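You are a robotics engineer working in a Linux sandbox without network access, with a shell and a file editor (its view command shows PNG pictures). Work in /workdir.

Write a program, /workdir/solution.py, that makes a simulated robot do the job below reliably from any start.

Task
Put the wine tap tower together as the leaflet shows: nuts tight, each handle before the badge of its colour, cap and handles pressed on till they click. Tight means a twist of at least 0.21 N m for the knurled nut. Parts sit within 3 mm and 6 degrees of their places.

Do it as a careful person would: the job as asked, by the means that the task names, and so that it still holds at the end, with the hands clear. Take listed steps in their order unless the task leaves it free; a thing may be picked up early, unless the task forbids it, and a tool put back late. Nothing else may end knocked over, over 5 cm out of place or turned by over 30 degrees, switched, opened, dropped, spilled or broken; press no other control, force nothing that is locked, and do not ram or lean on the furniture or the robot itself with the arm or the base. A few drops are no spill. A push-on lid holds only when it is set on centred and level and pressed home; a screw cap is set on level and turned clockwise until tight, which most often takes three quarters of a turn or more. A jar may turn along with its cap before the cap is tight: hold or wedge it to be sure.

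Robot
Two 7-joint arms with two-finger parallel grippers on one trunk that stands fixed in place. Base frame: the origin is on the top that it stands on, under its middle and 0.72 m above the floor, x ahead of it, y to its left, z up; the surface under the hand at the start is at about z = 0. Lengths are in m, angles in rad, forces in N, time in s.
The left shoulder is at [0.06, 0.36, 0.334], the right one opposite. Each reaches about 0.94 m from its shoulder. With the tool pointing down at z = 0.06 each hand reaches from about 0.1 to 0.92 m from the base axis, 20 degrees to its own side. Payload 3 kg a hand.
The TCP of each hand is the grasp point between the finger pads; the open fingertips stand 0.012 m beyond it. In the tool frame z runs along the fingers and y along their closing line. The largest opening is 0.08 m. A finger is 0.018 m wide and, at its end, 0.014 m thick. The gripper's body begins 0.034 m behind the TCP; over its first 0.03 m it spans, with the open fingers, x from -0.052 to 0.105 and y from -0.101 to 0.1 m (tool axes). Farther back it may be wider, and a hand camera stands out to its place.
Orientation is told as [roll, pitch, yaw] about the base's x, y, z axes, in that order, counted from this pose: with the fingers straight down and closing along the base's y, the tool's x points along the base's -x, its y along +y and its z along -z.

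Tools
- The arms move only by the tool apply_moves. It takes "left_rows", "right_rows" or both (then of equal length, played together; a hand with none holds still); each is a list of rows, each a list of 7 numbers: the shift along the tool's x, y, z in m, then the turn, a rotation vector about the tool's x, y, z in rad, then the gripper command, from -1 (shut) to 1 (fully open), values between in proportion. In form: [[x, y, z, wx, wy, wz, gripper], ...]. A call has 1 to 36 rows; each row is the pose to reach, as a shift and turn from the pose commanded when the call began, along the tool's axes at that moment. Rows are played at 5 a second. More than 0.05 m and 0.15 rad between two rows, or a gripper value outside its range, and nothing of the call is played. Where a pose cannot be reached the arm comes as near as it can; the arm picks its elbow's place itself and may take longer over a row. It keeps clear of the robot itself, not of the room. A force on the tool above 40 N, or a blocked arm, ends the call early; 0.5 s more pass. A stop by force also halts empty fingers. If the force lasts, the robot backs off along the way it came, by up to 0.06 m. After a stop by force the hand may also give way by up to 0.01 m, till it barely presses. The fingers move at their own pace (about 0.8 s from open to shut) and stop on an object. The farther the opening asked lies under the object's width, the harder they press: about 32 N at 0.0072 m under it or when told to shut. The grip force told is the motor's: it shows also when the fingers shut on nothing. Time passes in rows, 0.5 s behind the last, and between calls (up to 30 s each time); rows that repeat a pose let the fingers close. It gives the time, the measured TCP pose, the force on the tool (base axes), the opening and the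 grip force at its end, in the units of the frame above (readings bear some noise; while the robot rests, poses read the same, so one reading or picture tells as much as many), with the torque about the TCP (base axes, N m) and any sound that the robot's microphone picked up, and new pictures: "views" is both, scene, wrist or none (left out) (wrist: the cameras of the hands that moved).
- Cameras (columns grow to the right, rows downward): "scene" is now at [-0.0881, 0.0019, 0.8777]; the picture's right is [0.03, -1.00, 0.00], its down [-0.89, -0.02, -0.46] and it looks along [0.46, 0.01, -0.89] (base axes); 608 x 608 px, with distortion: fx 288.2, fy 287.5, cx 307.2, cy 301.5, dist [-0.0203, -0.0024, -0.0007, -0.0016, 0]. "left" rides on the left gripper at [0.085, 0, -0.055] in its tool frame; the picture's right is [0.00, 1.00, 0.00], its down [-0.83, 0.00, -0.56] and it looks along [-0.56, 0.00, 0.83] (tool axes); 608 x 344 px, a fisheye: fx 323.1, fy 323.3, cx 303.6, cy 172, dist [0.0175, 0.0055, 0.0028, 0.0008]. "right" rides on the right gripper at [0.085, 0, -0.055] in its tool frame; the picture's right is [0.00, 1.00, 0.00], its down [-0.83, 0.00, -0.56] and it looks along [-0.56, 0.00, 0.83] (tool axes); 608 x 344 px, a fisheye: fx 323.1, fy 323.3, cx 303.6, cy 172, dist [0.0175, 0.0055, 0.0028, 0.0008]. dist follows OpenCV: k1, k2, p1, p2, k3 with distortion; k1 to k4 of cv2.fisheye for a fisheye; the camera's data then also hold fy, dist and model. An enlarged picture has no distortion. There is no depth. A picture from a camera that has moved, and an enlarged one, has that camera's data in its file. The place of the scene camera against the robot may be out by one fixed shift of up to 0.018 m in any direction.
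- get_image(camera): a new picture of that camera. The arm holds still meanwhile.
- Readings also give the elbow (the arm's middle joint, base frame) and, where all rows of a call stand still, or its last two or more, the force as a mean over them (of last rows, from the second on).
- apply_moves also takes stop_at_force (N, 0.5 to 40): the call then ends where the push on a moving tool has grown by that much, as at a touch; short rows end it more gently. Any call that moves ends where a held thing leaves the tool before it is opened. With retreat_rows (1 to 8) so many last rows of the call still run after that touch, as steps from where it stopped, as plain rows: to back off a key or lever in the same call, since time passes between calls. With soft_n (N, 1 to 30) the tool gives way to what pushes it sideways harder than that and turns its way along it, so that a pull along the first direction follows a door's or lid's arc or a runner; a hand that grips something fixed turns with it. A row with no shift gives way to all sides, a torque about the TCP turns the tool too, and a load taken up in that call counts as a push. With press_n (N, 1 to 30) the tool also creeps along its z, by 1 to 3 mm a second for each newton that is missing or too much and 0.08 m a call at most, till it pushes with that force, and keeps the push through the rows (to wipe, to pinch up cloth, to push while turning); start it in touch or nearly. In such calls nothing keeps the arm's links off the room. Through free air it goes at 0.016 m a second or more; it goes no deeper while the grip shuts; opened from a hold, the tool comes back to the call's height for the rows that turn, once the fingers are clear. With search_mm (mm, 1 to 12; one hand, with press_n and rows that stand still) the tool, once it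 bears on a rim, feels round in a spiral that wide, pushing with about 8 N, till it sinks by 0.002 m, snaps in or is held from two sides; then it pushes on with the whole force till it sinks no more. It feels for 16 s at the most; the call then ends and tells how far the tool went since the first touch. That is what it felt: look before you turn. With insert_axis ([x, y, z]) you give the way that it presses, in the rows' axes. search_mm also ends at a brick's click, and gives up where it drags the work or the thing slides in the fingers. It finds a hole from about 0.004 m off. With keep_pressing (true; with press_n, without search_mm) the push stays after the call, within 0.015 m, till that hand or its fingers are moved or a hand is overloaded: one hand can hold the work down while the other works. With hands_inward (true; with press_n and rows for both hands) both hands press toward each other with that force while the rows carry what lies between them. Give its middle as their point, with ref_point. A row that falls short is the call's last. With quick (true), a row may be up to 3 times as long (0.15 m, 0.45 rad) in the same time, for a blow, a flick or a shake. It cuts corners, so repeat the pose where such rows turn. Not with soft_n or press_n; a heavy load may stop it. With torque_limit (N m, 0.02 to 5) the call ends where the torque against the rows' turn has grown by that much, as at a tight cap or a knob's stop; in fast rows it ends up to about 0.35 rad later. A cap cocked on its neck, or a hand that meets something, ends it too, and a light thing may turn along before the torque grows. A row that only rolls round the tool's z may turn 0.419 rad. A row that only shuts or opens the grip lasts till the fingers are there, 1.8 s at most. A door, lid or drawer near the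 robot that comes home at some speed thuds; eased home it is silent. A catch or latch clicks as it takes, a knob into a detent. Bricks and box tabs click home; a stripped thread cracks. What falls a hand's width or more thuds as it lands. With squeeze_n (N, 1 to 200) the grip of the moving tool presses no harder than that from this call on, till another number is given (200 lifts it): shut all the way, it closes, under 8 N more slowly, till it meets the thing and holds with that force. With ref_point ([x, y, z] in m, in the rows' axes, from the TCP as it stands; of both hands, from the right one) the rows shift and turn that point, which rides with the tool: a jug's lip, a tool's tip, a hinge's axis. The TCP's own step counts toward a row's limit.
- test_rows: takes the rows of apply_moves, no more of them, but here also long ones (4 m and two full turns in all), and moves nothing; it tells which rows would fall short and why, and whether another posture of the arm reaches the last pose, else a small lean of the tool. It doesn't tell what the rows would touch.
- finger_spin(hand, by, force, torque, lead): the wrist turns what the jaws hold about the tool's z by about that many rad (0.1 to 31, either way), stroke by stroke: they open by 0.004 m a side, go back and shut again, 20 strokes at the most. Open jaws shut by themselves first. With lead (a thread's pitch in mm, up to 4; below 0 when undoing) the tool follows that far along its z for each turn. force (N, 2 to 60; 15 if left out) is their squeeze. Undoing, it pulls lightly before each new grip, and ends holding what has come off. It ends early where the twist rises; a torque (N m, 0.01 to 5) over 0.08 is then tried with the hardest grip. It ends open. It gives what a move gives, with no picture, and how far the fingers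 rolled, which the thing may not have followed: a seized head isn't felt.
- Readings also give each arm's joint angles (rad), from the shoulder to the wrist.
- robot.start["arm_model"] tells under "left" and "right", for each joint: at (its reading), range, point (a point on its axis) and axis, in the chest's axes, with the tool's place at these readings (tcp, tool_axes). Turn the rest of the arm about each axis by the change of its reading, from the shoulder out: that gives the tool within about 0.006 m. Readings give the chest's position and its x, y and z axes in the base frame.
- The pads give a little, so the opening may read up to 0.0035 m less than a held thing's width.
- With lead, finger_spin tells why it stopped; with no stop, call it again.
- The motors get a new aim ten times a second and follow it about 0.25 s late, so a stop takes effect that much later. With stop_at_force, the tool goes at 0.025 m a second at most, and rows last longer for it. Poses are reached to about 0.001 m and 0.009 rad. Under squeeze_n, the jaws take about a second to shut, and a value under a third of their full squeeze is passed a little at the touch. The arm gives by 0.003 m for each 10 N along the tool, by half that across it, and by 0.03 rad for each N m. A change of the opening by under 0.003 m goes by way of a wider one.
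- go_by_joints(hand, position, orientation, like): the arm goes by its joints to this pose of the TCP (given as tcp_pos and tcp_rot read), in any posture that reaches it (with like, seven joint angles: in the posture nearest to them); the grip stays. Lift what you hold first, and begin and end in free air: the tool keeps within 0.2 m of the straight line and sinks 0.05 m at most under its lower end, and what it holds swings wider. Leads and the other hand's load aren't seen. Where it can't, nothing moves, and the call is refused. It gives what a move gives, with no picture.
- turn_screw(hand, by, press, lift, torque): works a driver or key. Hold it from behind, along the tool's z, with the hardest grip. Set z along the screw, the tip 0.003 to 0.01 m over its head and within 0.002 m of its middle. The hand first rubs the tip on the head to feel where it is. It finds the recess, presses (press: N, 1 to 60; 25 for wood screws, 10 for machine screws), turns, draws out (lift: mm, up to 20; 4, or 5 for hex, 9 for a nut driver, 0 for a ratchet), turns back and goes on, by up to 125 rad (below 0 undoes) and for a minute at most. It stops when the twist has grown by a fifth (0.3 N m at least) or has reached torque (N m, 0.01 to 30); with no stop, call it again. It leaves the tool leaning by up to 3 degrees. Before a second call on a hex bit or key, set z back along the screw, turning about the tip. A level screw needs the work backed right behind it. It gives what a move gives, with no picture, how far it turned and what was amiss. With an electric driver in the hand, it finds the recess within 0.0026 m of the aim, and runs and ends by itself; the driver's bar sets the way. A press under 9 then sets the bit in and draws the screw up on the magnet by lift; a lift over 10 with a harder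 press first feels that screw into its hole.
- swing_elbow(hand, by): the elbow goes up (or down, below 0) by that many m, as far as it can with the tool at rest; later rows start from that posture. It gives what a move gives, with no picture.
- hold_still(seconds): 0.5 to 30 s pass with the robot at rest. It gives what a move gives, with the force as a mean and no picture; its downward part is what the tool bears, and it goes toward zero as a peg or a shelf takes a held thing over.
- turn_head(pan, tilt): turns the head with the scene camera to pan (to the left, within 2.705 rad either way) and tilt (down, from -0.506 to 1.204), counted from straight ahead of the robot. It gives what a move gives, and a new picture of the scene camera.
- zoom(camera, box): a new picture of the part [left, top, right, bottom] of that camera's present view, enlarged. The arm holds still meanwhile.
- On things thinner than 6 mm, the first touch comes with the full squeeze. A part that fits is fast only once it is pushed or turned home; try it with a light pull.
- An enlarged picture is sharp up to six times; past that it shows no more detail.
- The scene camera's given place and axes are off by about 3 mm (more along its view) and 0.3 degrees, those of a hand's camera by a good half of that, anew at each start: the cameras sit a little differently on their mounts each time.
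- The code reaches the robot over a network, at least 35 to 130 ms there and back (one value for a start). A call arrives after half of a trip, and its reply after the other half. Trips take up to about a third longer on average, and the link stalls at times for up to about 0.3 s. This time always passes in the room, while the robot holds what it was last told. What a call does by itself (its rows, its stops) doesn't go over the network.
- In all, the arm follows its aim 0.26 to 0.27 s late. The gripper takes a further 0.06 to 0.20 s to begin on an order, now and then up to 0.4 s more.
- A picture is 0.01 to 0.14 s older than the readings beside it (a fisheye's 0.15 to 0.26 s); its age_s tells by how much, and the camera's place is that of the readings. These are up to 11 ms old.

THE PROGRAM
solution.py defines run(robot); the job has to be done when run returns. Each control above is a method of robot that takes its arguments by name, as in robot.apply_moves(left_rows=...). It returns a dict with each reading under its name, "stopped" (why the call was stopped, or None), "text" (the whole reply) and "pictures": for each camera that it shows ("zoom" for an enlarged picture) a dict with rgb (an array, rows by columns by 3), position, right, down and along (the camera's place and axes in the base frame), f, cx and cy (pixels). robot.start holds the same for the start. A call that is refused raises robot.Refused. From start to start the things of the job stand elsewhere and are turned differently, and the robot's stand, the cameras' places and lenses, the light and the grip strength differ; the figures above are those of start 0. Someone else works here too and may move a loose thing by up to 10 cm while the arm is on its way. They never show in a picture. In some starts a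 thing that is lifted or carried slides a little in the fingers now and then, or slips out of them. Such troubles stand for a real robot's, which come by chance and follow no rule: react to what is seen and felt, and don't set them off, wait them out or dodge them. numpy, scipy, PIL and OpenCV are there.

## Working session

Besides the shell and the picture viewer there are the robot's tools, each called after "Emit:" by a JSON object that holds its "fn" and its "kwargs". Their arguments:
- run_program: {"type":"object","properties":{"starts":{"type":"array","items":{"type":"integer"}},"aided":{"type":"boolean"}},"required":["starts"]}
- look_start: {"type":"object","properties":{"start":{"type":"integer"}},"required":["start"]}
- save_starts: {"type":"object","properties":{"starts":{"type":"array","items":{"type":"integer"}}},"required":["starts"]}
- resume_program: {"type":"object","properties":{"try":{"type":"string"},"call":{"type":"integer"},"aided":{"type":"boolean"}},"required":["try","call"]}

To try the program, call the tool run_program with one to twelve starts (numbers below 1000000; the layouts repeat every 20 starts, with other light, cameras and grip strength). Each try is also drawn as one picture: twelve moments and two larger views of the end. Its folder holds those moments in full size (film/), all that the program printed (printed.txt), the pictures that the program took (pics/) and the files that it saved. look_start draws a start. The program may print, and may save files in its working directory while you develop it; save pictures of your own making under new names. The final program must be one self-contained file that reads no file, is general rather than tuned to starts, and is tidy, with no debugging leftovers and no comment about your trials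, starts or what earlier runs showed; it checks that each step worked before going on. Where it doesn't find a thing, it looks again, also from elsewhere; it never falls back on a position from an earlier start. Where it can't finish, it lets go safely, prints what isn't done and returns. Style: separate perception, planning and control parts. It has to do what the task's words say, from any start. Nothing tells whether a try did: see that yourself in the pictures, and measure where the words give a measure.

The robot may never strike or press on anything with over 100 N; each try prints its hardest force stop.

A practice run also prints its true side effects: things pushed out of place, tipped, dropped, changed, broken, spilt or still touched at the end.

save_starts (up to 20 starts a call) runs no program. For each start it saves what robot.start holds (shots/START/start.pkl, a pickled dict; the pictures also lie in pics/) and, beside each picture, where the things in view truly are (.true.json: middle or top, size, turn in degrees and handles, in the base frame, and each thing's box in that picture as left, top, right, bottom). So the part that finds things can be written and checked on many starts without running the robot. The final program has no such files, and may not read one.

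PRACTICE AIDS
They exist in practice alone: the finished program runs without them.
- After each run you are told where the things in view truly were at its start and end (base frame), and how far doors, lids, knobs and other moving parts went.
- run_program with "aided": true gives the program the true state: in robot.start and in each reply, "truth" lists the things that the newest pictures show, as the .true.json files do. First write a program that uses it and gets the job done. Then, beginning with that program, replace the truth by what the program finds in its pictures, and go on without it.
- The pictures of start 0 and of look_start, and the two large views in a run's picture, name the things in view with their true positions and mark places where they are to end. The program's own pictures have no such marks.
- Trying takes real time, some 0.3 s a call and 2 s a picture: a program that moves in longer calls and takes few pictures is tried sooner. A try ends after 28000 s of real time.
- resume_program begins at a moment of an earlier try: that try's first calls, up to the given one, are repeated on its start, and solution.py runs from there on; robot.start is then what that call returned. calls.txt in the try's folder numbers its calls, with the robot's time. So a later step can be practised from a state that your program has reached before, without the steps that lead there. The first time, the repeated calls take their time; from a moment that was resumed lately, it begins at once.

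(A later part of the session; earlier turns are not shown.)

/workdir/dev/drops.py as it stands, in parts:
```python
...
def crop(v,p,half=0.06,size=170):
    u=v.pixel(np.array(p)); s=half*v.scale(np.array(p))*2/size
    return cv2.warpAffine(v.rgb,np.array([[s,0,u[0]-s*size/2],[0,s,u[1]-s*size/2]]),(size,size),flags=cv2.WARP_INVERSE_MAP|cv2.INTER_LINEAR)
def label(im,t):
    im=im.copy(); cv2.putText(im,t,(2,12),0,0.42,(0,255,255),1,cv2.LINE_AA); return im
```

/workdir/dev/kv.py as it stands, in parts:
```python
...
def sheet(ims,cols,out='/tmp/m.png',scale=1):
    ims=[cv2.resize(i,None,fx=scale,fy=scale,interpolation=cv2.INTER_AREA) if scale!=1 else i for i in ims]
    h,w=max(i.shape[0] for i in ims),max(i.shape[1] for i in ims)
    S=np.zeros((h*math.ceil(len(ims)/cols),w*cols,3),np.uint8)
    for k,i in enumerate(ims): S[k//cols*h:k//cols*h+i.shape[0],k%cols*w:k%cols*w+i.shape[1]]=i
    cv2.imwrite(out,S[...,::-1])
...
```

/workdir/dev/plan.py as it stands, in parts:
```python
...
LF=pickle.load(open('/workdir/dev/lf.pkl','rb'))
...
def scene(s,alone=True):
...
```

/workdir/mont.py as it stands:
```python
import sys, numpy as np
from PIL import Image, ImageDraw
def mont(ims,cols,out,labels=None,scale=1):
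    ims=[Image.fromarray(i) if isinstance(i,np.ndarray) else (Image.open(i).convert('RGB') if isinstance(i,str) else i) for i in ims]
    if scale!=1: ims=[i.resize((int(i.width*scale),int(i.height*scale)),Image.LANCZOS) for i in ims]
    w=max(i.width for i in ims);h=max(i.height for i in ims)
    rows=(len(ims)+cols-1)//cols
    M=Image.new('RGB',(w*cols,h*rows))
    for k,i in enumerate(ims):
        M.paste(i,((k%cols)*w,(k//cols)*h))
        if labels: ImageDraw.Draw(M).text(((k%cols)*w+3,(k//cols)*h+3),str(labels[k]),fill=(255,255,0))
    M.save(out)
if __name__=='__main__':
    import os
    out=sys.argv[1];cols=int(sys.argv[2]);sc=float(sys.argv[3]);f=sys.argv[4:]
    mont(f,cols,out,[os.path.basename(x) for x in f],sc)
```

```bash
cd /workdir; grep -v '^\s*$' runs/033_start8/printed.txt | cut -c1-200 | head -150
```

```text
[   5    6.2] leaflet [484.0, 396.0, 0.0] 0.23 2s
[  23   32.7] calib [1.5, 0.2, 4.2, -4.6, -1.4, 6.1] [334.3, 182.1, 204.0]
[  42   58.7] calib [0.8, -0.4, -1.4, -0.8, 1.6, 2.9] [334.5, -82.0, 204.0]
[  54   76.7] leaflet [474.0, 384.0, 0.0] 0.23 2s
[  54   76.7] tower [[334.3, 182.1, 204.0], [334.2, 94.2, 204.0], [334.3, 5.9, 204.0], [334.5, -82.0, 204.0]] [434.3, 50.1, 232.0] ['green', 'yellow', 'pink', 'red']
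[  58   82.5] survey [([319.2, -266.2], 0.17), ([307.2, 369.7], 0.17)]
[  73  110.8]     + cap [402.3, -250.3, 29.7] tilt 0.0 sc 1.05
[  73  110.8]     + lever [343.2, 292.2, 38.6] tilt 0.0 sc 0.92 | err [-0.8, 0.2, 0.6] ttilt 0
[  73  110.8]     + lever [344.0, 343.4, 36.3] tilt 0.0 sc 0.92 | err [0.0, -0.6, -1.7] ttilt 0
[  73  110.8]     + lever [344.9, 395.2, 39.2] tilt 0.0 sc 0.92 | err [0.9, -0.8, 1.2] ttilt 0
[  73  110.8]     + lever [345.6, 447.7, 36.9] tilt 0.0 sc 0.88 | err [1.6, -0.3, -1.1] ttilt 0
[  73  110.8]     + washer [280.8, 338.9, 13.5] tilt 0.0 sc 1.06 | err [0.8, -0.1, 1.5] ttilt 0
[  73  110.8]     + washer [301.3, 392.5, 13.3] tilt 0.0 sc 1.06 | err [1.3, -0.5, 1.3] ttilt 0
[  73  110.8]     + washer [264.3, 292.4, 20.4] tilt 0.0 sc 1.05 | err [0.3, 0.4, 0.4] ttilt 0
[  73  110.8]     + washer [305.2, 438.1, 12.7] tilt 0.0 sc 1.04 | err [1.2, 0.1, 0.7] ttilt 0
[  73  110.8]     + nut [247.6, -351.0, 18.5] tilt 0.0 sc 0.98 | err [-0.4, 0.0, -0.5] ttilt 0
[  73  110.8]     + nut [237.0, -294.6, 18.6] tilt 0.0 sc 0.92 | err [-0.0, 0.4, -0.4] ttilt 0
[  73  110.8]     + nut [251.9, -242.4, 18.9] tilt 0.0 sc 0.91 | err [-0.1, 0.6, -0.1] ttilt 0
[  73  110.8]     + nut [237.4, -180.5, 18.5] tilt 0.0 sc 0.86 | err [0.4, 0.5, -0.5] ttilt 0
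[  73  110.8]     + green handle [324.3, -296.1, 47.6] tilt 0.0 sc 0.94 | err [0.3, -0.1, -0.4] ttilt 0
[  73  110.8]     + yellow handle [325.0, -191.9, 47.5] tilt 0.0 sc 1.04 | err [1.0, 0.1, -0.5] ttilt 0
[  73  110.8]     + pink handle [324.0, -347.8, 47.6] tilt 0.0 sc 1.05 | err [-0.0, 0.2, -0.4] ttilt 0
[  73  110.8]     + red handle [324.5, -244.1, 47.7] tilt 0.0 sc 1.00 | err [0.5, -0.1, -0.3] ttilt 0
[  73  110.8]     missing [] 17s
[  76  129.6] choose Seat cap right [ 0.403 -0.25   0.046  0.     0.2  ] st 0.035 lean 0.20 skew 0.00 cr 0.0 sl False cost 1.13 2.7s
[  83  141.0]   again cap [402.4, -250.0, 29.6] tilt 0.0 sc 0.89 moved [0.1, 0.3, -0.0]
[  92  155.0]   inhand cap [434.2, 49.7, 280.8] tilt 0.0 sc 0.78 d [0.3, -0.3, 0.0]
[  93  157.4]   feel False tcp [434.3, 50.6, 273.9] foot [434.5, 50.3, 236.8] F [1.0, -0.4, -0.8] w 0.023
[  94  159.9]   feel True tcp [434.8, 50.2, 259.1] foot [435.0, 49.9, 222.0] F [-1.2, -1.0, 0.6] w 0.023
[  95  161.3]   press 12 {} foot [435.1, 50.0, 221.8] F [-3.0, -2.4, 11.1]
[  96  162.8]    > heard: snap
[  96  162.8]   press 20 {} foot [435.0, 49.7, 219.4] F [-4.7, -5.1, 16.9]
[  98  166.3]    miss right [0.3, 0.2, -8.0] [0. 0.] goal [ 0.435  0.05   0.306 -0.003  0.2  ] rows 5 T 1.6 [0.44 0.14 0.36 1.96 0.1  1.18 0.76]
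[  99  167.4]      then [0.4, 0.2, -8.3]
[ 100  167.4]   mounted cap [434.6, 49.8, 242.0] tilt 0.1 sc 0.83 d [0.2, -0.3, -0.0]
done: the cap
[ 103  171.5] choose Seat lever left [0.345 0.343 0.057 0.    0.3  ] st 0.048 lean 0.30 skew 0.00 cr 0.0 sl False cost 0.97 12.5s
[ 110  193.6]   again lever [344.3, 344.2, 37.3] tilt 0.0 sc 0.86 | err [0.3, 0.2, -0.7] ttilt 0 moved [0.3, 0.7, 0.9]
[ 124  213.3]   inhand lever [334.7, 182.1, 261.9] tilt 0.2 sc 0.65 | err [-0.3, 0.1, -0.1] ttilt 0 d [-0.0, -0.3, 0.5]
[ 125  215.8]   feel False tcp [334.6, 181.2, 257.8] foot [334.3, 180.7, 209.0] F [-0.1, -0.4, -0.9] w 0.0077
[ 127  219.3]   feel True tcp [334.8, 182.7, 240.9] foot [334.7, 182.3, 192.1] F [-1.2, -0.4, -0.3] w 0.0077
[ 128  233.6]   press 4 {'search_mm': 3} foot [334.4, 181.8, 182.1] F [0.8, -0.5, -0.3]
[ 132  237.5]   mounted lever [333.9, 181.9, 212.6] tilt 0.0 sc 0.86 | err [-0.1, -0.1, 0.6] ttilt 0 d [-0.3, -0.1, 1.1]
done: the lever of tap 1
[ 135  240.8] choose Seat washer left [0.282 0.339 0.025 0.    0.4  ] st 0.004 lean 0.40 skew 0.00 cr 0.0 sl False cost 1.42 7.8s
[ 142  258.1]   again washer [280.6, 338.4, 12.0] tilt 0.0 sc 0.93 | err [0.6, -0.6, -0.0] ttilt 0 moved [-0.2, -0.5, -1.5]
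[ 161  283.9]   inhand washer [333.6, 182.4, 273.9] tilt 0.1 sc 0.61 | err [-0.4, 0.4, -0.1] ttilt 1 d [0.0, 0.3, 0.5]
[ 167  290.5]   feel False tcp [334.4, 181.8, 262.6] foot [334.2, 182.1, 247.9] F [0.3, 0.2, 0.8] w 0.0193
[ 168  295.3]   feel True tcp [334.2, 182.5, 219.0] foot [334.0, 182.8, 204.3] F [0.7, -0.4, 0.3] w 0.0193
[ 172  299.6]   mounted washer [334.2, 182.3, 207.9] tilt 0.1 sc 0.76 | err [0.2, 0.3, -0.1] ttilt 0 d [-0.1, 0.2, -0.1]
done: the washer of tap 1
[ 175  303.1] choose Seat nut left [ 0.238 -0.18   0.03   0.     0.1  ] st 0.021 lean 0.10 skew 0.00 cr 0.0 sl False cost 1.59 6.8s
[ 182  317.7]   again nut [237.5, -180.8, 18.1] tilt 0.0 sc 0.78 | err [0.5, 0.2, -0.9] ttilt 0 moved [0.1, -0.3, -0.4]
[ 192  332.5]   inhand nut [333.6, 181.8, 281.3] tilt 0.2 sc 0.67 | err [0.6, -0.2, -0.7] ttilt 0 d [-0.3, -0.3, 0.0]
[ 193  335.0]   feel False tcp [333.9, 182.1, 270.0] foot [333.4, 181.8, 246.6] F [-0.2, -0.3, -1.0] w 0.0315
[ 197  342.6]   feel True tcp [335.2, 181.9, 224.0] foot [334.7, 181.6, 200.6] F [0.3, 0.5, 0.0] w 0.0315
[ 201  346.4]   mounted nut [334.5, 182.1, 212.0] tilt 0.5 sc 0.81 | err [0.5, 0.1, 0.0] ttilt 0 d [0.3, 0.1, 0.0]
[ 201  346.4]   strokes [1.18 2.9 ]
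[ 236  414.4]   roll 1.64 True lim 0.11 total 19.1 T 0.07 [(0.206, -98.0)]
[ 240  421.5]   roll 0.09 True lim 0.33 total 19.2 T -0.04 [(0.206, -102.0)]
[ 244  426.9]   roll 0.10 True lim 0.32 total 19.3 T -0.16 [(0.206, -103.0)]
[ 248  430.7]   mounted nut [334.3, 182.0, 205.9] tilt 0.1 sc 0.68 | err [0.3, -0.0, -0.1] ttilt 0 d [0.0, -0.1, -0.1]
done: the nut of tap 1
[ 251  434.6] choose Seat lever left [0.345 0.395 0.06  0.    0.3  ] st 0.048 lean 0.30 skew 0.00 cr 0.0 sl False cost 1.12 9.2s
[ 257  451.0]   again lever [344.1, 396.0, 37.5] tilt 0.0 sc 0.91 | err [0.1, -0.0, -0.5] ttilt 0 moved [-0.8, 0.8, -1.6]
[ 271  470.2]   inhand lever [335.0, 94.3, 259.7] tilt 0.2 sc 0.70 | err [1.0, 0.3, -1.3] ttilt 0 d [0.6, 0.3, -1.5]
[ 277  476.7]   feel False tcp [334.0, 94.9, 261.1] foot [334.4, 95.1, 209.7] F [0.1, 0.3, -0.5] w 0.0078
[ 282  482.1]   feel True tcp [334.3, 92.9, 250.7] foot [334.8, 93.5, 199.4] F [-0.6, 0.1, -0.4] w 0.0078
[ 283  495.4]   press 4 {'search_mm': 3} foot [335.4, 93.4, 180.5] F [-1.0, 1.5, 1.1]
[ 287  499.6]   mounted lever [334.1, 93.7, 210.9] tilt 0.1 sc 0.79 | err [0.1, -0.3, -1.1] ttilt 0 d [-0.2, -0.6, -0.6]
done: the lever of tap 2
[ 290  502.8] choose Seat lever left [0.346 0.448 0.057 0.    0.2  ] st 0.048 lean 0.20 skew 0.00 cr 0.0 sl False cost 1.15 5.3s
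[ 295  513.9]   again lever [344.3, 447.8, 37.6] tilt 0.0 sc 0.85 | err [0.3, -0.2, -0.4] ttilt 0 moved [-1.3, 0.1, 0.6]
[ 305  529.3]   inhand lever [335.2, 5.6, 261.4] tilt 0.2 sc 0.67 | err [1.2, -0.4, -0.6] ttilt 0 d [0.6, 0.0, -0.5]
[ 308  533.1]   feel False tcp [335.1, 5.2, 259.5] foot [335.2, 5.5, 208.8] F [0.7, 0.0, -1.0] w 0.0075
[ 314  540.8]   feel True tcp [335.4, 5.9, 232.2] foot [335.5, 6.1, 181.5] F [-0.4, -0.1, 0.4] w 0.0075
[ 318  545.1]   mounted lever [335.0, 6.4, 211.2] tilt 0.1 sc 0.85 | err [0.0, 0.4, -0.8] ttilt 0 d [0.7, 0.5, -0.3]
done: the lever of tap 3
[ 321  548.8] choose Seat lever left [ 0.343  0.292  0.059 -1.     0.1  ] st 0.048 lean 0.10 skew 0.00 cr 0.0 sl False cost 1.19 3.6s
[ 327  560.7]   again lever [344.3, 292.1, 37.9] tilt 0.0 sc 0.87 | err [0.3, 0.1, -0.1] ttilt 0 moved [1.0, -0.1, -0.7]
[ 342  582.1]   inhand lever [335.5, -81.7, 261.0] tilt 0.1 sc 0.78 | err [0.5, 0.3, -0.0] ttilt 0 d [0.6, -0.3, -0.5]
[ 345  586.0]   feel False tcp [334.0, -81.9, 260.2] foot [333.9, -81.7, 209.4] F [0.0, -0.2, -0.3] w 0.0079
[ 346  589.4]   feel True tcp [333.9, -82.6, 232.7] foot [334.2, -82.8, 181.9] F [0.5, -0.7, 1.4] w 0.0079
[ 350  593.9]   mounted lever [333.9, -81.6, 212.7] tilt 0.2 sc 0.80 | err [-0.1, 1.4, 0.7] ttilt 0 d [-0.6, 0.3, 1.2]
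done: the lever of tap 4
[ 353  598.4] choose Seat washer left [0.302 0.393 0.025 0.    0.5  ] st 0.004 lean 0.50 skew 0.00 cr 0.0 sl False cost 1.48 6.2s
[ 359  612.4]   again washer [300.3, 392.7, 12.3] tilt 0.0 sc 0.97 | err [0.3, -0.3, 0.3] ttilt 0 moved [-1.0, 0.1, -1.0]
[ 366  625.8]    > heard: thud
[ 366  625.8]    > stopped (left hand): the held thing left the tool; the commanded pose is now the measured one
  the washer slipped out of the fingers
[ 372  635.7] survey [([283.6, 358.2], 0.1)]
[ 379  645.4]    fallen ['washer'] 4s ['washer [272.3, 327.2, 18.4] tilt 89.9 sc 0.95 | err [0.3, 0.2, 0.4] ttilt 90']
[ 379  645.4]     + washer [272.3, 327.2, 18.4] tilt 89.9 sc 0.95 | err [0.3, 0.2, 0.4] ttilt 90
[ 379  645.4]     missing [] 7s
[ 379  645.4] choose Seat washer left [0.306 0.438 0.024 0.    0.4  ] st 0.004 lean 0.40 skew 0.00 cr 0.0 sl False cost 1.43 4.0s
[ 385  663.2]   again washer [304.7, 438.2, 12.3] tilt 0.0 sc 0.96 | err [0.7, 0.2, 0.3] ttilt 0 moved [-0.5, 0.1, -0.4]
[ 393  676.9]   inhand washer [334.8, 93.8, 271.7] tilt 0.2 sc 0.72 | err [0.8, -0.2, -0.3] ttilt 0 d [0.0, 0.0, -0.8]
[ 395  680.0]   feel False tcp [334.7, 93.5, 261.4] foot [334.0, 93.6, 245.1] F [-0.2, -1.0, -0.7] w 0.0195
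[ 396  684.7]   feel True tcp [334.5, 94.4, 219.6] foot [333.9, 94.4, 203.3] F [0.6, -0.5, 1.0] w 0.0195
[ 400  688.7]   mounted washer [333.5, 94.4, 208.1] tilt 0.0 sc 0.71 | err [-0.5, 0.4, 0.1] ttilt 0 d [-0.7, 0.1, 0.1]
done: the washer of tap 2
[ 403  691.8] choose Seat washer left [0.265 0.293 0.032 0.4   0.7  ] st 0.004 lean 0.70 skew 0.00 cr 0.0 sl False cost 1.76 3.8s
[ 409  703.3]   again washer [264.1, 291.8, 20.2] tilt 0.0 sc 0.96 | err [0.1, -0.2, 0.2] ttilt 0 moved [-0.2, -0.5, -0.2]
[ 419  721.5]   inhand washer [335.8, 6.1, 270.5] tilt 0.1 sc 0.76 | err [-0.2, 0.1, -2.5] ttilt 0 d [0.3, -0.0, -2.2]
[ 422  725.4]   feel False tcp [333.1, 6.1, 264.3] foot [334.8, 5.8, 246.0] F [-0.5, 0.4, 0.0] w 0.0193
[ 427  733.6]   feel True tcp [332.9, 5.6, 220.3] foot [334.6, 5.3, 202.0] F [0.3, 0.3, 1.2] w 0.0189
[ 431  737.5]   mounted washer [335.3, 5.6, 207.8] tilt 0.2 sc 0.81 | err [0.3, 0.6, -0.2] ttilt 0 d [1.0, -0.2, -0.2]
done: the washer of tap 3
[ 434  741.9] choose Seat washer None 0.2s
[ 434  741.9] choose Siding washer right [ 0.272  0.327  0.023 -1.112 -0.15 ] st 0.004 lean 1.43 skew 0.92 cr 0.0 sl False cost 5.12 4.0s
  the washer is moved to a free place first
[ 440  756.6]   again washer [271.7, 327.3, 17.7] tilt 89.9 sc 0.74 | err [-0.3, 0.3, -0.3] ttilt 90 moved [-0.7, 0.1, -0.7]
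[ 450  781.6]   feel True tcp [561.7, -263.5, 14.6] foot [563.6, -259.1, 10.4] F [-0.2, 0.1, 1.5] w 0.008
[ 457  789.0] survey [([557.3, -260.0], 0.08), ([269.4, 328.8], 0.07)]
[ 472  808.9]    fallen ['washer'] 2s ['washer [561.6, -263.3, 9.3] tilt 86.8 sc 0.94 | err [0.6, 0.7, -0.7] ttilt 90']
[ 472  808.9]    fallen ['washer'] 2s []
[ 472  808.9]     + washer [561.6, -263.3, 9.3] tilt 86.8 sc 0.94 | err [0.6, 0.7, -0.7] ttilt 90
[ 472  808.9]     missing [] 6s
[ 472  808.9] choose Seat washer None 0.1s
[ 472  808.9] choose Siding washer right [ 0.561 -0.264  0.014  0.465 -0.35 ] st 0.004 lean 1.17 skew 0.00 cr 0.0 sl False cost 2.35 2.5s
  the washer is moved to a free place first
[ 479  827.2]   again None moved None
  the washer is no longer where it was
[ 483  834.3] survey [([561.6, -263.3], 0.08)]
[ 490  844.6]    fallen ['washer'] 2s ['washer [561.5, -263.3, 9.0] tilt 89.8 sc 0.99 | err [0.5, 0.7, -1.0] ttilt 90']
[ 490  844.6]     + washer [561.5, -263.3, 9.0] tilt 89.8 sc 0.99 | err [0.5, 0.7, -1.0] ttilt 90
[ 490  844.6]     missing [] 4s
[ 490  844.6] choose Seat washer None 0.1s
[ 490  844.6] choose Siding washer right [ 0.562 -0.263  0.015 -2.673 -0.45 ] st 0.004 lean 1.12 skew 0.00 cr 0.0 sl False cost 2.64 2.5s
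  the washer is moved to a free place first
[ 496  860.8]   again None moved None
  the washer is no longer where it was
[ 500  869.2] survey [([561.5, -263.3], 0.08), ([235.3, -425.3], 0.08)]
[ 513  885.4]    fallen ['washer'] 3s ['washer [561.5, -263.5, 8.9] tilt 87.6 sc 1.01 | err [0.5, 0.5, -1.1] ttilt 90']
[ 513  885.4]    fallen ['washer'] 1s []
[ 513  885.4]     missing ['washer'] 7s
[ 513  885.4] survey [([561.5, -263.3], 0.17)]
[ 519  898.6]    fallen ['washer'] 48s ['washer [560.9, -263.4, 11.2] tilt 86.6 sc 1.01 | err [-0.1, 0.6, 1.2] ttilt 90']
[ 519  898.6]     missing ['washer'] 52s
[ 519  898.6] survey [([584.3, 50.2], 0.17)]
[ 526  938.2]    fallen ['washer'] 41s []
[ 526  938.2]     missing ['washer'] 45s
[ 526  938.2] survey [([584.5, -199.8], 0.17)]
[ 533  978.1]    fallen ['washer'] 44s ['washer [560.9, -263.5, 10.3] tilt 89.9 sc 1.03 | err [-0.1, 0.5, 0.3] ttilt 90']
[ 533  978.1]     missing ['washer'] 48s
[ 533  978.1] survey [([584.2, 300.2], 0.17)]
[ 540 1016.8]    fallen ['washer'] 67s []
[ 540 1016.8]     missing ['washer'] 73s
[ 540 1016.8] survey [([584.7, -429.8], 0.17)]
[ 547 1055.8]    fallen ['washer'] 38s ['washer [562.0, -263.5, 10.9] tilt 86.1 sc 0.83 | err [1.0, 0.5, 0.9] ttilt 90']
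```

```bash
cd /workdir; grep -v '^\s*$' runs/033_start8/printed.txt | cut -c1-200 | tail -n +151 | tail -22; ls runs/033_start8 | grep -E 'again|survey' | tr '\n' ' '; cat dev/kv.py; ls -la --time-style=full-iso runs/033_start8 | awk '{print $7,$9}' | sort | sed -n '2p;$p'
```

```text
[ 653 1433.5]     + washer [364.0, 53.6, 6.2] tilt 88.0 sc 0.67 | err [30.0, -40.4, -201.8] ttilt 0
[ 653 1433.5]     missing [] 6s
[ 653 1433.5] choose Seat washer None 0.3s
[ 653 1433.5] choose Siding washer None 1.5s
[ 653 1433.5] choose Siding washer None 9.3s
[ 656 1453.0] survey [([364.0, 53.6], 0.08)]
[ 662 1460.6]    fallen ['washer'] 5s ['washer [363.9, 27.7, 17.8] tilt 89.3 sc 0.60 | err [28.9, 22.7, -190.2] ttilt 0', 'washer [364.3, 77.2, 16.7] tilt 88.0 sc 0.56 | err [30.3, -16.8, -191.3] ttil
[ 662 1460.6]     + washer [363.9, 27.7, 17.8] tilt 89.3 sc 0.60 | err [28.9, 22.7, -190.2] ttilt 0
[ 662 1460.6]     missing [] 6s
[ 662 1460.6] choose Seat washer None 0.3s
[ 662 1460.6] choose Siding washer None 1.7s
[ 662 1460.6] choose Siding washer None 9.5s
[ 665 1481.2] survey [([363.9, 27.7], 0.08)]
[ 671 1487.4]    fallen ['washer'] 4s ['washer [363.8, 42.7, 11.5] tilt 85.2 sc 0.76 | err [28.8, 37.7, -196.5] ttilt 0', 'washer [364.1, 12.9, 11.4] tilt 89.1 sc 0.69 | err [29.1, 7.9, -196.6] ttilt 
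[ 671 1487.4]     + washer [363.8, 42.7, 11.5] tilt 85.2 sc 0.76 | err [28.8, 37.7, -196.5] ttilt 0
[ 671 1487.4]     missing [] 7s
[ 671 1487.4] choose Seat washer None 0.3s
[ 671 1487.4] choose Siding washer None 1.6s
[ 671 1487.4] choose Siding washer None 9.5s
stopped: the washer could not be put on
not done: the washer of tap 4, the nut of tap 2, the nut of tap 3, the nut of tap 4, the handle of tap 1, the handle of tap 2, the handle of tap 3, the handle of tap 4
[ 672 1507.7] END cpu 861
d0073_survey1.jpg d0073_survey2.jpg d0083_again.jpg d0110_again.jpg d0142_again.jpg d0182_again.jpg d0257_again.jpg d0295_again.jpg d0327_again.jpg d0359_again.jpg d0379_surveyF3.jpg d0385_again.jpg d0409_again.jpg d0440_again.jpg d0472_surveyF4.jpg d0472_surveyF5.jpg d0479_again.jpg d0490_surveyF6.jpg d0496_again.jpg d0513_surveyF7.jpg d0513_surveyF8.jpg d0519_surveyF9.jpg d0526_surveyF10.jpg d0533_surveyF11.jpg d0540_surveyF12.jpg d0547_surveyF13.jpg d0554_surveyF14.jpg d0561_surveyF15.jpg d0568_surveyF16.jpg d0584_surveyF17.jpg d0584_surveyF18.jpg d0593_surveyF19.jpg d0602_surveyF20.jpg d0608_surveyF21.jpg d0617_surveyF22.jpg d0626_surveyF23.jpg d0635_surveyF24.jpg d0644_surveyF25.jpg d0653_surveyF26.jpg d0662_surveyF27.jpg d0671_surveyF28.jpg k0073_survey1.pkl k0073_survey2.pkl k0083_again.pkl k0110_again.pkl k0142_again.pkl k0182_again.pkl k0257_again.pkl k0295_again.pkl k0327_again.pkl k0359_again.pkl k0379_surveyF3.pkl k0385_again.pkl k0409_again.pkl k0440_again.pkl k0472_surveyF4.pkl k0472_surveyF5.pkl k0479_again.pkl k0490_surveyF6.pkl k0496_again.pkl k0513_surveyF7.pkl k0513_surveyF8.pkl k0519_surveyF9.pkl k0526_surveyF10.pkl k0533_surveyF11.pkl k0540_surveyF12.pkl k0547_surveyF13.pkl k0554_surveyF14.pkl k0561_surveyF15.pkl k0568_surveyF16.pkl k0584_surveyF17.pkl k0584_surveyF18.pkl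 k0593_surveyF19.pkl k0602_surveyF20.pkl k0608_surveyF21.pkl k0617_surveyF22.pkl k0626_surveyF23.pkl k0635_surveyF24.pkl k0644_surveyF25.pkl k0653_surveyF26.pkl k0662_surveyF27.pkl k0671_surveyF28.pkl import sys,pickle,glob,time
sys.path.insert(0,'/workdir')
exec(''.join(open(f).read() for f in sorted(glob.glob('/workdir/src/[a-e]_*.py'))))
from mont import mont
np.set_printoptions(precision=4,suppress=True,linewidth=200)
BYNAME={k.name:k for k in (*KINDS,TAP,COLUMN)}
NOSCREEN=[]
def unflat(x):
    if isinstance(x,tuple) and x and isinstance(x[0],str):
        if x[0]=='B': return Body(BYNAME[x[1]],x[2],x[3],x[4],x[5])
        if x[0]=='V':
            _,png,f,c,eye,axes,pos,ax,w=x
            v=View(dict(rgb=cv2.imdecode(png,1),f=f,cx=c[0],cy=c[1],position=eye,right=axes[:,0],down=axes[:,1],along=axes[:,2]),np.zeros(6),[behind_fingers(pos,ax,w)])
            v.hand=(pos,ax,w); return v
    if isinstance(x,list): return [unflat(y) for y in x]
    return x
def kl(f): return [unflat(x) for x in pickle.load(open(f,'rb'))]
def ld(d,n,err=np.zeros(6)):
    p=pickle.load(open(f'{d}/{n}.pkl','rb')); v=View(p,err,NOSCREEN); v.st=p['st']; return v
def draw(v,bodies,im=None,label=True):
    im=v.rgb.copy() if im is None else im
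    for b in bodies:
        if b is None: continue
        pts,n=v.outline(b)
        for u in v.pixel(pts): cv2.circle(im,tuple(int(round(x*8)) for x in u),6,(0,255,255),-1,cv2.LINE_AA,3)
        u=v.pixel(b.middle)
        if label: cv2.putText(im,f'{b.kind.name[:6]} {b.score:.2f}',(int(u[0])-25,int(u[1])-18),0,0.45,(255,60,255),1,cv2.LINE_AA)
    return im
def sheet(ims,cols,out='/tmp/m.png',scale=1):
    ims=[cv2.resize(i,None,fx=scale,fy=scale,interpolation=cv2.INTER_AREA) if scale!=1 else i for i in ims]
    h,w=max(i.shape[0] for i in ims),max(i.shape[1] for i in ims)
    S=np.zeros((h*math.ceil(len(ims)/cols),w*cols,3),np.uint8)
    for k,i in enumerate(ims): S[k//cols*h:k//cols*h+i.shape[0],k%cols*w:k%cols*w+i.shape[1]]=i
    cv2.imwrite(out,S[...,::-1])
def mm(v): return np.round(np.asarray(v)*1000,1).tolist()
DIRS=sorted(glob.glob('/workdir/runs/020_*'))
00:00:00.000000000 calls.txt
04:00:26.863992277 .
```

```bash
cd /workdir; export OMP_NUM_THREADS=1 OPENBLAS_NUM_THREADS=1; python3 - <<'E'
exec(open('dev/kv.py').read())
d='runs/033_start8/'
sheet([cv2.imread(d+f)[...,::-1] for f in ('d0440_again.jpg','d0479_again.jpg','d0496_again.jpg','d0671_surveyF28.jpg')],2,scale=0.8)
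E
```

```text
(no output)
```

View /tmp/m.png

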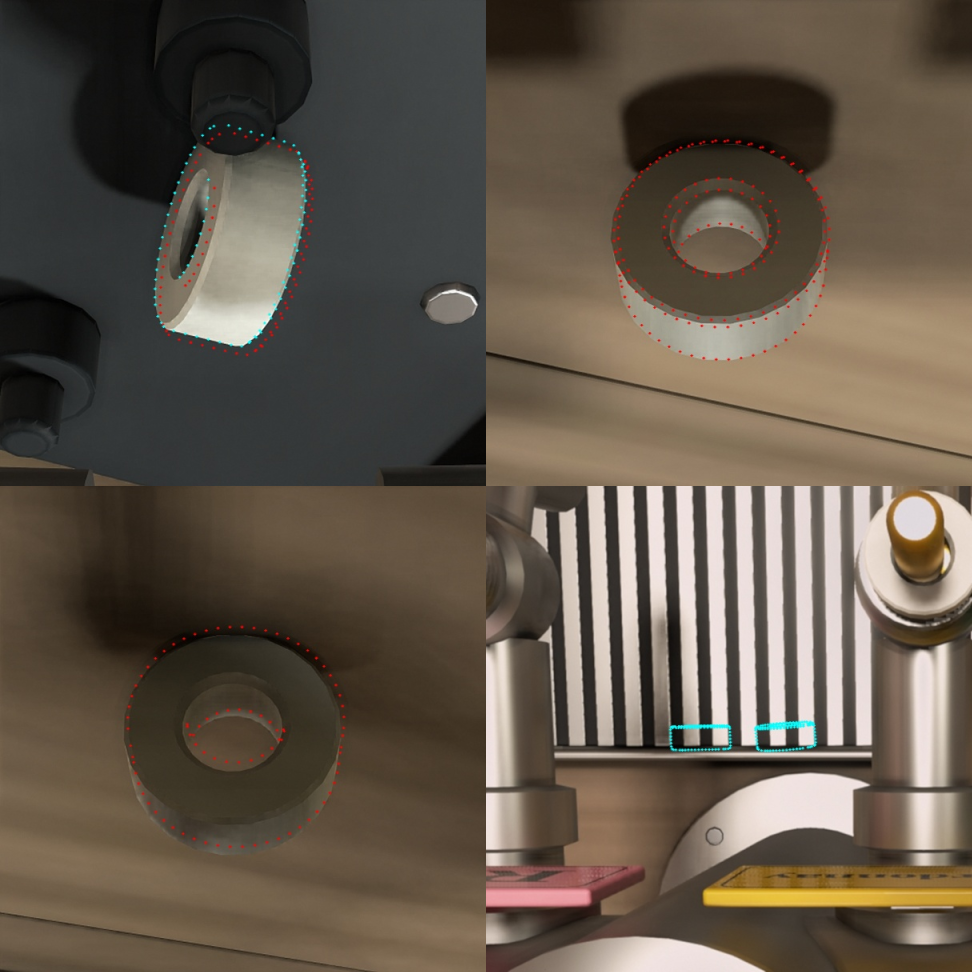

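```bash
cd /workdir; cat dev/e18.py; cat dev/drops.py dev/plan.py; cat dev/fe.py; grep -h -B3 -A1 "slipped" runs/02[6-9]*/printed.txt | grep -E "choose|slipped|left the tool" | cut -c1-150 | head -40
```

```text
# ---- experiment: drop parts on purpose and record where they end
import pickle as _pickle, traceback as _tb
np.set_printoptions(precision=3, suppress=True, linewidth=200)
def _flat(v,arm=None):
    h=(arm.position,arm.axes,arm.width) if arm else (np.array([0,0,5.]),np.eye(3),0.08)
    return ('V',cv2.imencode('.png',v.rgb)[1],v.focus,v.centre,v.eye,v.axes,*h)
def _heads(job):
    for a in job.arms.values(): job.rest(a)
    vs=[_flat(job.cameras.view('scene',np.array([0.30,y,0.0]),0.22)) for y in (0.33,0.02,-0.31)]
    return vs,job.link.call('get_image',camera='scene').get('truth')
def run(robot):
    job=Job(robot); rng=np.random.default_rng(int(abs(robot.start['left_tcp_pos'][0])*1e4))
    job.measure_tower(); job.take_stock()
    job.levers={n:job.on_tap(LEVER,n).body for n in range(4)}
    vs,before=_heads(job); _pickle.dump([vs,before],open('ref.pkl','wb'))
    kinds=[CAP,LEVER,WASHER,NUT,LEVER,WASHER,NUT,HANDLES[COLOURS[rng.integers(4)]],[LEVER,WASHER,NUT][rng.integers(3)]]
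    kinds.append(HANDLES[rng.choice([c for c in COLOURS if HANDLES[c] not in kinds])])
    for i,kind in enumerate(kinds):
        try:
            rim=job.tower.column.foot
            seat=Seat(CAP, rim + CAP.seat * UP, rim, CAP.sunk) if kind is CAP else job.on_tap(kind,int(rng.integers(4)))
            g=job.choose(seat); arm=job.use(g.hand); job.pick(arm,g); job.hints.clear()
            router=Router(arm.reach,arm.width,job.world.obstacles(arm.name),arm.load)
            route=next(filter(None,(router.route(arm.stance,s) for s in seat_stances(arm.load,seat,arm.reach,job.world.obstacles(arm.name),arm.pose[3])[:4])))
            way=[arm.stance]+route
            w=np.array([1+1.5*np.abs(a.joints-b.joints).max() for a,b in zip(way,way[1:])]); k=rng.choice(len(w),p=w/w.sum())
            u=rng.uniform(0.05,0.95); s=u*u*(3-2*u); speed=min(0.24,6*u*(1-u)*np.linalg.norm(way[k+1].pose[:3]-way[k].pose[:3])/(w[k]-0.5))
            def at(s):
                q=way[k].joints+(way[k+1].joints-way[k].joints)*s; p,ax,_=(e[0] for e in arm.reach.build(q[None]))
                return Stance(np.array([*p,math.atan2(-ax[0,1],ax[1,1]),math.atan2(ax[2,0],-ax[2,2])]),q)
            L=np.linalg.norm(way[k+1].pose[:3]-way[k].pose[:3]); ds=speed*0.2/max(L,0.01)
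            s0=max(0.0,s-2*ds)
            arm.travel(route[:k]+[at(s0)])
            rows=arm.rows([at(min(1,s0+ds*n)).pose for n in range(1,5)])
            for r in rows[1:]: r[6]=(kind.grip_width+0.008)/0.04-1
            where=at(s).pose; arm.load=None; arm.opening=kind.grip_width+0.008
            try: arm.play(rows)
            except Trouble: arm.hold(2)
            job.link.call('hold_still',seconds=4)
        except Dropped as d:
            where=d.part.middle; arm.set_fingers(0.04); job.link.call('hold_still',seconds=3); print('real slip')
        except (Trouble,StopIteration) as t:
            print(i,kind.name,'skip',t)
            if job.active.load is not None: job.active.load=None; job.active.set_fingers(0.05); where=job.active.position
            else: continue
        try:
            vs,now=_heads(job)
            moved=[t for t in now if min(np.linalg.norm(np.array(t['centre'])-o['centre']) for o in before if o['name']==t['name'])>0.004] if all(any(o['name']==t['name'] for o in before) for t in now) else [t for t in now if not any(o['name']==t['name'] and np.linalg.norm(np.array(t['centre'])-o['centre'])<0.004 for o in before)]
            mine=[t for t in moved if kind.name in t['name'] or kind.name.split()[-1] in t['name']]
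            spot=np.array(mine[0]['centre'] if mine else [where[0]+0.1*(kind is not CAP),where[1],0])*[1,1,0]+0.02*UP+np.append(rng.uniform(-.04,.04,2),0)
            arm=job.use(job.nearest_hand(spot)); sv=[]; tr=[]
            for pose in vantages(spot, job.world.obstacles(), job.cameras.lenses[arm.name][1]):
                if (not sv or np.linalg.norm(pose[:3] - arm.position) > 0.09) and job.reach(arm, pose):
                    arm.set_fingers(0.08); sv.append(_flat(job.look(arm, spot, 0.17),arm)); tr+=job.link.readings.get('truth') or []
                if len(sv)==2: break
            _pickle.dump([kind.name,where,vs,now,moved,sv,tr],open(f'drop{i}.pkl','wb'))
            print(i,kind.name,np.round(where[:3],2),[(t['name'][-6:],t['centre'],t['tilt']) for t in moved])
            before=now
        except Trouble as t: print(i,'look',t)
    print('\n'*400,' '*3000)
exec(open('/workdir/dev/kv.py').read())
class Lazy(dict):
    def __getitem__(s,k):
        v=dict.__getitem__(s,k)
        return unflat(v) if k in('heads','prev','ref','views') else v
def samples(pattern='/workdir/runs/031_*'):
    out=[]; raw=lambda f:pickle.load(open(f,'rb'))
    for d in sorted(glob.glob(pattern),key=lambda d:int(d.split('start')[1])):
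        prev,before=raw(d+'/ref.pkl'); ref=prev
        for f in sorted(glob.glob(d+'/drop*.pkl')):
            name,where,vs,now,moved,sv,tr=raw(f)
            mine=[t for t in moved if name.split()[-1] in t['name'] and (name.split()[0] in t['name'])]
            if not mine:
                mine=[t for t in tr if name.split()[-1] in t['name'] and name.split()[0] in t['name'] and not any(o['name']==t['name'] and np.linalg.norm(np.array(t['centre'])-o['centre'])<0.004 for o in before)]
            out.append(Lazy(id=d.split('start')[1]+'.'+f[-5],kind=BYNAME[name],where=where,heads=vs,prev=prev,ref=ref,now=now,before=before,views=sv,truth=mine[0] if mine else None,tr=tr))
            prev,before=vs,now
    return out
def crop(v,p,half=0.06,size=170):
    u=v.pixel(np.array(p)); s=half*v.scale(np.array(p))*2/size
    return cv2.warpAffine(v.rgb,np.array([[s,0,u[0]-s*size/2],[0,s,u[1]-s*size/2]]),(size,size),flags=cv2.WARP_INVERSE_MAP|cv2.INTER_LINEAR)
def label(im,t):
    im=im.copy(); cv2.putText(im,t,(2,12),0,0.42,(0,255,255),1,cv2.LINE_AA); return im
"""offline: feasibility of recovery grasps on the drop samples"""
exec(open('/workdir/dev/fall.py').read())
from multiprocessing import Pool
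S=samples(); R=pickle.load(open('/workdir/dev/fe.pkl','rb'))
def kind_of(n):
    for k,v in (('lever',LEVER),('washer',WASHER),('nut',NUT)):
        if k in n: return v
    return HANDLES[n.split()[0]] if 'handle' in n else None
def true_body(t,seen=()):
    k=kind_of(t['name']); c=np.array(t['centre']); a=math.radians(t['tilt']); h=math.radians(t['yaw']-90)
    b=Body(k,c-UP*k.shape.height/2,score=1)
    if t['tilt']<4: b.sunk=k.sunk; return b
    if not 80<t['tilt']<100:
        m=[s for s in seen if s.kind is k and np.linalg.norm(s.middle-c)<0.012]
        if m: h=math.atan2(m[0].axis[1],m[0].axis[0])+math.pi*(k is WASHER and t['tilt']>90)
        elif k is WASHER: h=math.atan2(c[1]-min((0.292,0.344,0.396,0.448),key=lambda y:abs(y-c[1])),c[0]-0.264)
    return b.tilted(np.array([math.sin(a)*math.cos(h),math.sin(a)*math.sin(h),math.cos(a)])).facing(UP)
TOWER=Tower([Body(TAP,np.array([0.334,y,0.204])) for y in (0.182,0.094,0.006,-0.082)],Body(COLUMN,np.array([0.434,0.05,0.232])),list(COLOURS))
if not os.path.exists('/workdir/dev/lf.pkl'):
    L={}
    for n in HS:
        v=full_view(n,1.0); v.eye=v.eye+HS[n]; L[n]=find_leaflet(v); print(n,L[n][0],math.atan2(-L[n][1][0,1],L[n][1][1,1]))
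    pickle.dump(L,open('/workdir/dev/lf.pkl','wb'))
LF=pickle.load(open('/workdir/dev/lf.pkl','rb'))
class A:
    def __init__(s,h): s.name=h; s.reach=RE[h]; s.stance=RE[h].rest
ARMS={h:A(h) for h in RE}
def scene(s,alone=True):
    n=int(s['id'].split('.')[0]); w=World(RE,np.array([-0.088,0,0.878])); w.set_tower(TOWER); w.set_leaflet(*LF[n])
    first=next(x for x in S if x['id'].split('.')[0]==str(n))['before']
    cap=Body(CAP,np.array([0.402,-0.25,0.009]),sunk=CAP.sunk,score=1)
    w.loose=[true_body(t) for t in first if kind_of(t['name'])]+[cap]; w.add_holders(TOWER)
    seen=[unflat(b) for b,_ in R[s['id']][0]]; t=s['truth']
    if s['kind'] is CAP:
        if not seen: return w,None
        part=seen[0]
    else:
        if not t or not 0<t['centre'][2]<0.12: return w,None
        part=true_body(t,seen); part.sunk=0
    order=[CAP,LEVER,WASHER,NUT]
    near=lambda t,l:any(o['name']==t['name'] and np.linalg.norm(np.array(t['centre'])-o['centre'])<0.004 for o in l)
    rest=[true_body(x) for x in s['now'] if kind_of(x['name']) and near(x,first)]
    gone={CAP:(),LEVER:(LEVER,),WASHER:(LEVER,WASHER),NUT:(LEVER,WASHER,NUT)}.get(s['kind'],KINDS)
    rest=[b for b in rest if b.kind not in gone]
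    w.loose=[b for b in rest if np.linalg.norm(b.middle-part.middle)>0.004]+[part]
    return w,part
def seat_for(w,kind,n):
    rim=TOWER.taps[n].foot
    if kind is CAP: r=TOWER.column.foot; return Seat(CAP,r+CAP.seat*UP,r,CAP.sunk)
    w.mounted=[Body(CAP,TOWER.column.foot+CAP.seat*UP)]+[Body(LEVER,t.foot+LEVER.seat*UP) for i,t in enumerate(TOWER.taps) if kind is not LEVER or i<n]
    if kind.shape is HANDLE_SHAPE: w.mounted+=[Body(kind,t.foot+kind.seat*UP) for i,t in enumerate(TOWER.taps) if i!=n]
    if kind is LEVER: return Seat(kind,rim+kind.seat*UP,rim,0.021)
    return Seat(kind,rim+kind.seat*UP,rim+0.037*UP)
def show(g): return 'None' if g is None else f"{g.hand[0]} st {g.station*1000:.0f} {g.pose[3:].round(2)} lean {upright_pitch(g.load):.2f} skew {abs(g.load.axis[1]):.2f} w {g.width*1000:.0f} {'slant' if g.slanting else ''}{' cramped' if g.cramped else ''} c {g.cost:.1f}"
def work(i):
    s=S[i]; w,part=scene(s)
    if part is None: return
    t=time.process_time(); k=part.kind
    seat=seat_for(w,k,COLOURS.index(k.colour) if k.colour in COLOURS else 3)
    g=choose_grasp([part],seat,w,ARMS,[]); how='direct'
    if g is None:
        sd=Siding(w.free_places(part.middle)); g=clearing_grasp(part,sd,w,ARMS,[]); how='NONE' if g is None else 'aside' if g.part is part else 'neighbour'
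        if g: how+=f' unrest {sd.unrest(g.load,sd.best_pitch(g.load)):.2f}'
    return s['id'],k.name[-6:],how,np.round(part.middle,3),round(math.degrees(part.tilt)),round(math.degrees(math.atan2(part.axis[1],part.axis[0]))),show(g),round(time.process_time()-t)
if len(sys.argv)<2 or sys.argv[1]!='lib':
    with Pool(2) as P: O=[o for o in P.map(work,[i for i,s in enumerate(S) if len(sys.argv)<2 or s['id'] in sys.argv[1:]],1) if o]
    for o in sorted(O,key=lambda o:(o[1],o[2])):
        if o[2]!='direct' or o[4]>30 and len(sys.argv)>1: print(*o)
    from collections import Counter
    print(Counter((o[1],o[2].split()[0]) for o in O),np.mean([o[-1] for o in O]))
exec(open('/workdir/dev/fall.py').read())
from multiprocessing import Pool
S=samples()
def flat(b): return ('B',b.kind.name,b.foot,b.axis,b.sunk,b.score)
def work(i):
    s=S[i]; t=time.process_time()
    vs=s['views']
    if len(vs)<2: return [],0
    p=traces_of(s)
    if not len(p): return [],0
    r=find_parts(vs,[s['kind']],True,cKDTree(p[:,:2]))
    return [(flat(b),getattr(b,'shares',None)) for b in r],time.process_time()-t
idx=[i for i,s in enumerate(S) if len(sys.argv)<2 or s['id'] in sys.argv[1:]]
cv2.setNumThreads(1)
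with Pool(2) as P: R=P.map(work,idx,1)
old=pickle.load(open('/workdir/dev/fe.pkl','rb')) if os.path.exists('/workdir/dev/fe.pkl') else {}
old.update({S[i]['id']:r for i,r in zip(idx,R)}); pickle.dump(old,open('/workdir/dev/fe.pkl','wb'))
[ 117  180.4] choose right lever [0.344 0.344 0.059 0.    0.1  ] cost 0.47 yaw 0.00 5.7s [0.5 0.1 0.3 2.  0.1 1.2 0.7]
  the lever slipped out of the fingers
[ 153  267.4] choose left nut [ 0.244 -0.295  0.03  -0.2    0.1  ] cost 2.19 8.0s
  the nut slipped out of the fingers
[  83  165.9] choose right cap [ 0.402 -0.25   0.047  0.     0.2  ] cost 1.13 2.9s
[  97  199.9]    > stopped (right hand): the held thing left the tool; the commanded pose is now the measured one
  the cap slipped out of the fingers
[  72  125.0] choose right cap [ 0.402 -0.25   0.045  0.     0.2  ] cost 1.13 3.3s
[  90  164.9]    > stopped in row 8 (right hand): the held thing left the tool; the commanded pose is now the measured one
  the cap slipped out of the fingers
[ 657 1162.4]    > stopped (left hand): the held thing left the tool; the commanded pose is now the measured one
  the nut slipped out of the fingers
[ 326  621.6]    > stopped (left hand): the held thing left the tool; the commanded pose is now the measured one
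  the washer slipped out of the fingers
[ 728 1486.4] choose right yellow handle [ 0.324 -0.193  0.075  1.     0.1  ] cost 1.14 2.8s
  the yellow handle slipped out of the fingers
[ 806 1639.5]    > stopped (right hand): the held thing left the tool; the commanded pose is now the measured one
  the pink handle slipped out of the fingers
```

```bash
cd /workdir; sed -n 358,372p runs/033_start8/calls.txt | cut -c1-260; for f in $(grep -l slipped runs/0[23]*/printed.txt); do echo $f; grep -B2 slipped $f | cut -c1-110 | grep -v '^--' ; done | head -80; ls runs/033_start8 | grep -v -E '^[dk]0'
```

```text
358 612.4 s apply_moves
359 612.6 s zoom
360 614.4 s apply_moves
361 615.2 s apply_moves
362 617.6 s apply_moves
363 618.9 s apply_moves
364 621.2 s apply_moves
365 623.6 s go_by_joints
366 625.8 s go_by_joints
367 628.0 s hold_still
368 629.2 s apply_moves
369 632.9 s hold_still
370 635.7 s go_by_joints
371 635.9 s zoom
372 636.0 s zoom
runs/024_start0/printed.txt
[  91  154.5]   again cap mid [401.3, -249.6, 30.1] tilt 0.0 sc 0.90 moved [-0.1, -0.3, 0.2]
[  98  166.1]    > stopped in row 7 (left hand): the held thing left the tool; the commanded pose is now the m
  the cap slipped out of the fingers
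runs/026_start13/printed.txt
[ 117  180.4] choose right lever [0.344 0.344 0.059 0.    0.1  ] cost 0.47 yaw 0.00 5.7s [0.5 0.1 0.3 2.  0.1 
[ 122  193.3]   again lever [343.1, 343.9, 37.7] tilt 0.0 sc 0.90 | err [-0.9, -0.1, -0.3] ttilt 0 moved [-0.4
  the lever slipped out of the fingers
runs/029_start14/printed.txt
[ 160  284.3]   again nut [243.4, -295.5, 18.9] tilt 0.0 sc 0.78 | err [-0.6, 0.5, -0.1] ttilt 0 moved [-0.3, 
[ 169  297.3]    > heard: thud
  the nut slipped out of the fingers
runs/029_start15/printed.txt
[  91  189.4]   again cap [401.5, -250.3, 30.0] tilt 0.0 sc 0.86 moved [0.2, 0.0, -0.7]
[  97  199.9]    > stopped (right hand): the held thing left the tool; the commanded pose is now the measured 
  the cap slipped out of the fingers
runs/029_start16/printed.txt
[  80  152.1]   again cap [402.0, -249.4, 29.9] tilt 0.0 sc 0.88 moved [0.2, 0.7, 0.6]
[  90  164.9]    > stopped in row 8 (right hand): the held thing left the tool; the commanded pose is now the 
  the cap slipped out of the fingers
[ 657 1162.4]    > heard: thud
[ 657 1162.4]    > stopped (left hand): the held thing left the tool; the commanded pose is now the measured o
  the nut slipped out of the fingers
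runs/029_start8/printed.txt
[ 326  621.6]    > heard: thud
[ 326  621.6]    > stopped (left hand): the held thing left the tool; the commanded pose is now the measured o
  the washer slipped out of the fingers
[ 728 1486.4] choose right yellow handle [ 0.324 -0.193  0.075  1.     0.1  ] cost 1.14 2.8s
[ 733 1495.9]   again yellow handle [324.0, -192.9, 49.6] tilt 0.0 sc 0.90 | err [0.0, -0.9, 1.6] ttilt 0 move
  the yellow handle slipped out of the fingers
[ 806 1639.5]    > heard: thud
[ 806 1639.5]    > stopped (right hand): the held thing left the tool; the commanded pose is now the measured 
  the pink handle slipped out of the fingers
runs/033_start8/printed.txt
[ 366  625.8]    > heard: thud
[ 366  625.8]    > stopped (left hand): the held thing left the tool; the commanded pose is now the measured o
  the washer slipped out of the fingers
calls.txt
film
film.png
pics
printed.txt
solution.py
```

```bash
cd /workdir; export OMP_NUM_THREADS=1 OPENBLAS_NUM_THREADS=1; cat > /tmp/p1.py <<'E'
import sys; sys.argv=['x','lib']
exec(open('/workdir/dev/plan.py').read())
ids='0.9 3.7 6.9 7.9 5.4 7.4 10.8 0.2 1.2 2.8 3.2 5.5 6.2 10.2 11.5'.split()
ims=[]
for s in S:
    if s['id'] in ids:
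        w,p=scene(s); print(s['id'],p.kind.name,mm(p.middle),round(math.degrees(p.tilt)),round(math.degrees(math.atan2(p.axis[1],p.axis[0]))),'from',np.round(s['where'][:3],2),'leaflet',mm(LF[int(s['id'].split('.')[0])][0]))
        vs=s['views'] or s['heads']
        ims.append(label(crop(vs[0],p.middle,0.09,240),s['id']))
sheet(ims,5)
print(len(S))
E
python3 /tmp/p1.py
```

```text
0.2 washer [348.0, 119.0, 17.0] 0 0 from [0.34 0.01 0.33] leaflet [506.0, 432.0, 0.0]
0.9 yellow handle [356.0, -28.0, 53.0] 0 0 from [ 0.35 -0.04  0.33] leaflet [506.0, 432.0, 0.0]
1.2 washer [359.0, 251.0, 4.0] 0 0 from [0.32 0.25 0.32] leaflet [442.0, 372.0, 0.0]
2.8 washer [295.0, 71.0, 22.0] 90 61 from [0.35 0.18 0.27] leaflet [446.0, 356.0, 0.0]
3.2 washer [382.0, 44.0, 9.0] 7 115 from [0.39 0.1  0.35] leaflet [442.0, 468.0, 0.0]
3.7 red handle [432.0, -18.0, 11.0] 86 -21 from [ 0.34 -0.01  0.33] leaflet [442.0, 468.0, 0.0]
5.4 lever [463.0, 623.0, 7.0] 90 154 from [0.36 0.41 0.16] leaflet [524.0, 380.0, 0.0]
5.5 washer [301.0, 158.0, 22.0] 90 -56 from [0.34 0.24 0.24] leaflet [524.0, 380.0, 0.0]
6.2 washer [350.0, 57.0, 17.0] 0 0 from [0.34 0.05 0.28] leaflet [472.0, 456.0, 0.0]
6.9 yellow handle [313.0, -19.0, 24.0] 86 98 from [ 0.34 -0.11  0.3 ] leaflet [472.0, 456.0, 0.0]
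7.4 lever [338.0, 125.0, 20.0] 90 88 from [0.34 0.21 0.27] leaflet [468.0, 352.0, 0.0]
7.9 yellow handle [407.0, -62.0, 11.0] 86 -105 from [ 0.32 -0.19  0.13] leaflet [468.0, 352.0, 0.0]
10.2 washer [331.0, 243.0, 4.0] 0 0 from [0.33 0.25 0.25] leaflet [400.0, 436.0, 0.0]
10.8 lever [381.0, 211.0, 7.0] 90 -98 from [0.36 0.26 0.26] leaflet [400.0, 436.0, 0.0]
11.5 washer [542.0, 255.0, 7.0] 0 172 from [0.38 0.14 0.52] leaflet [446.0, 444.0, 0.0]
108
```

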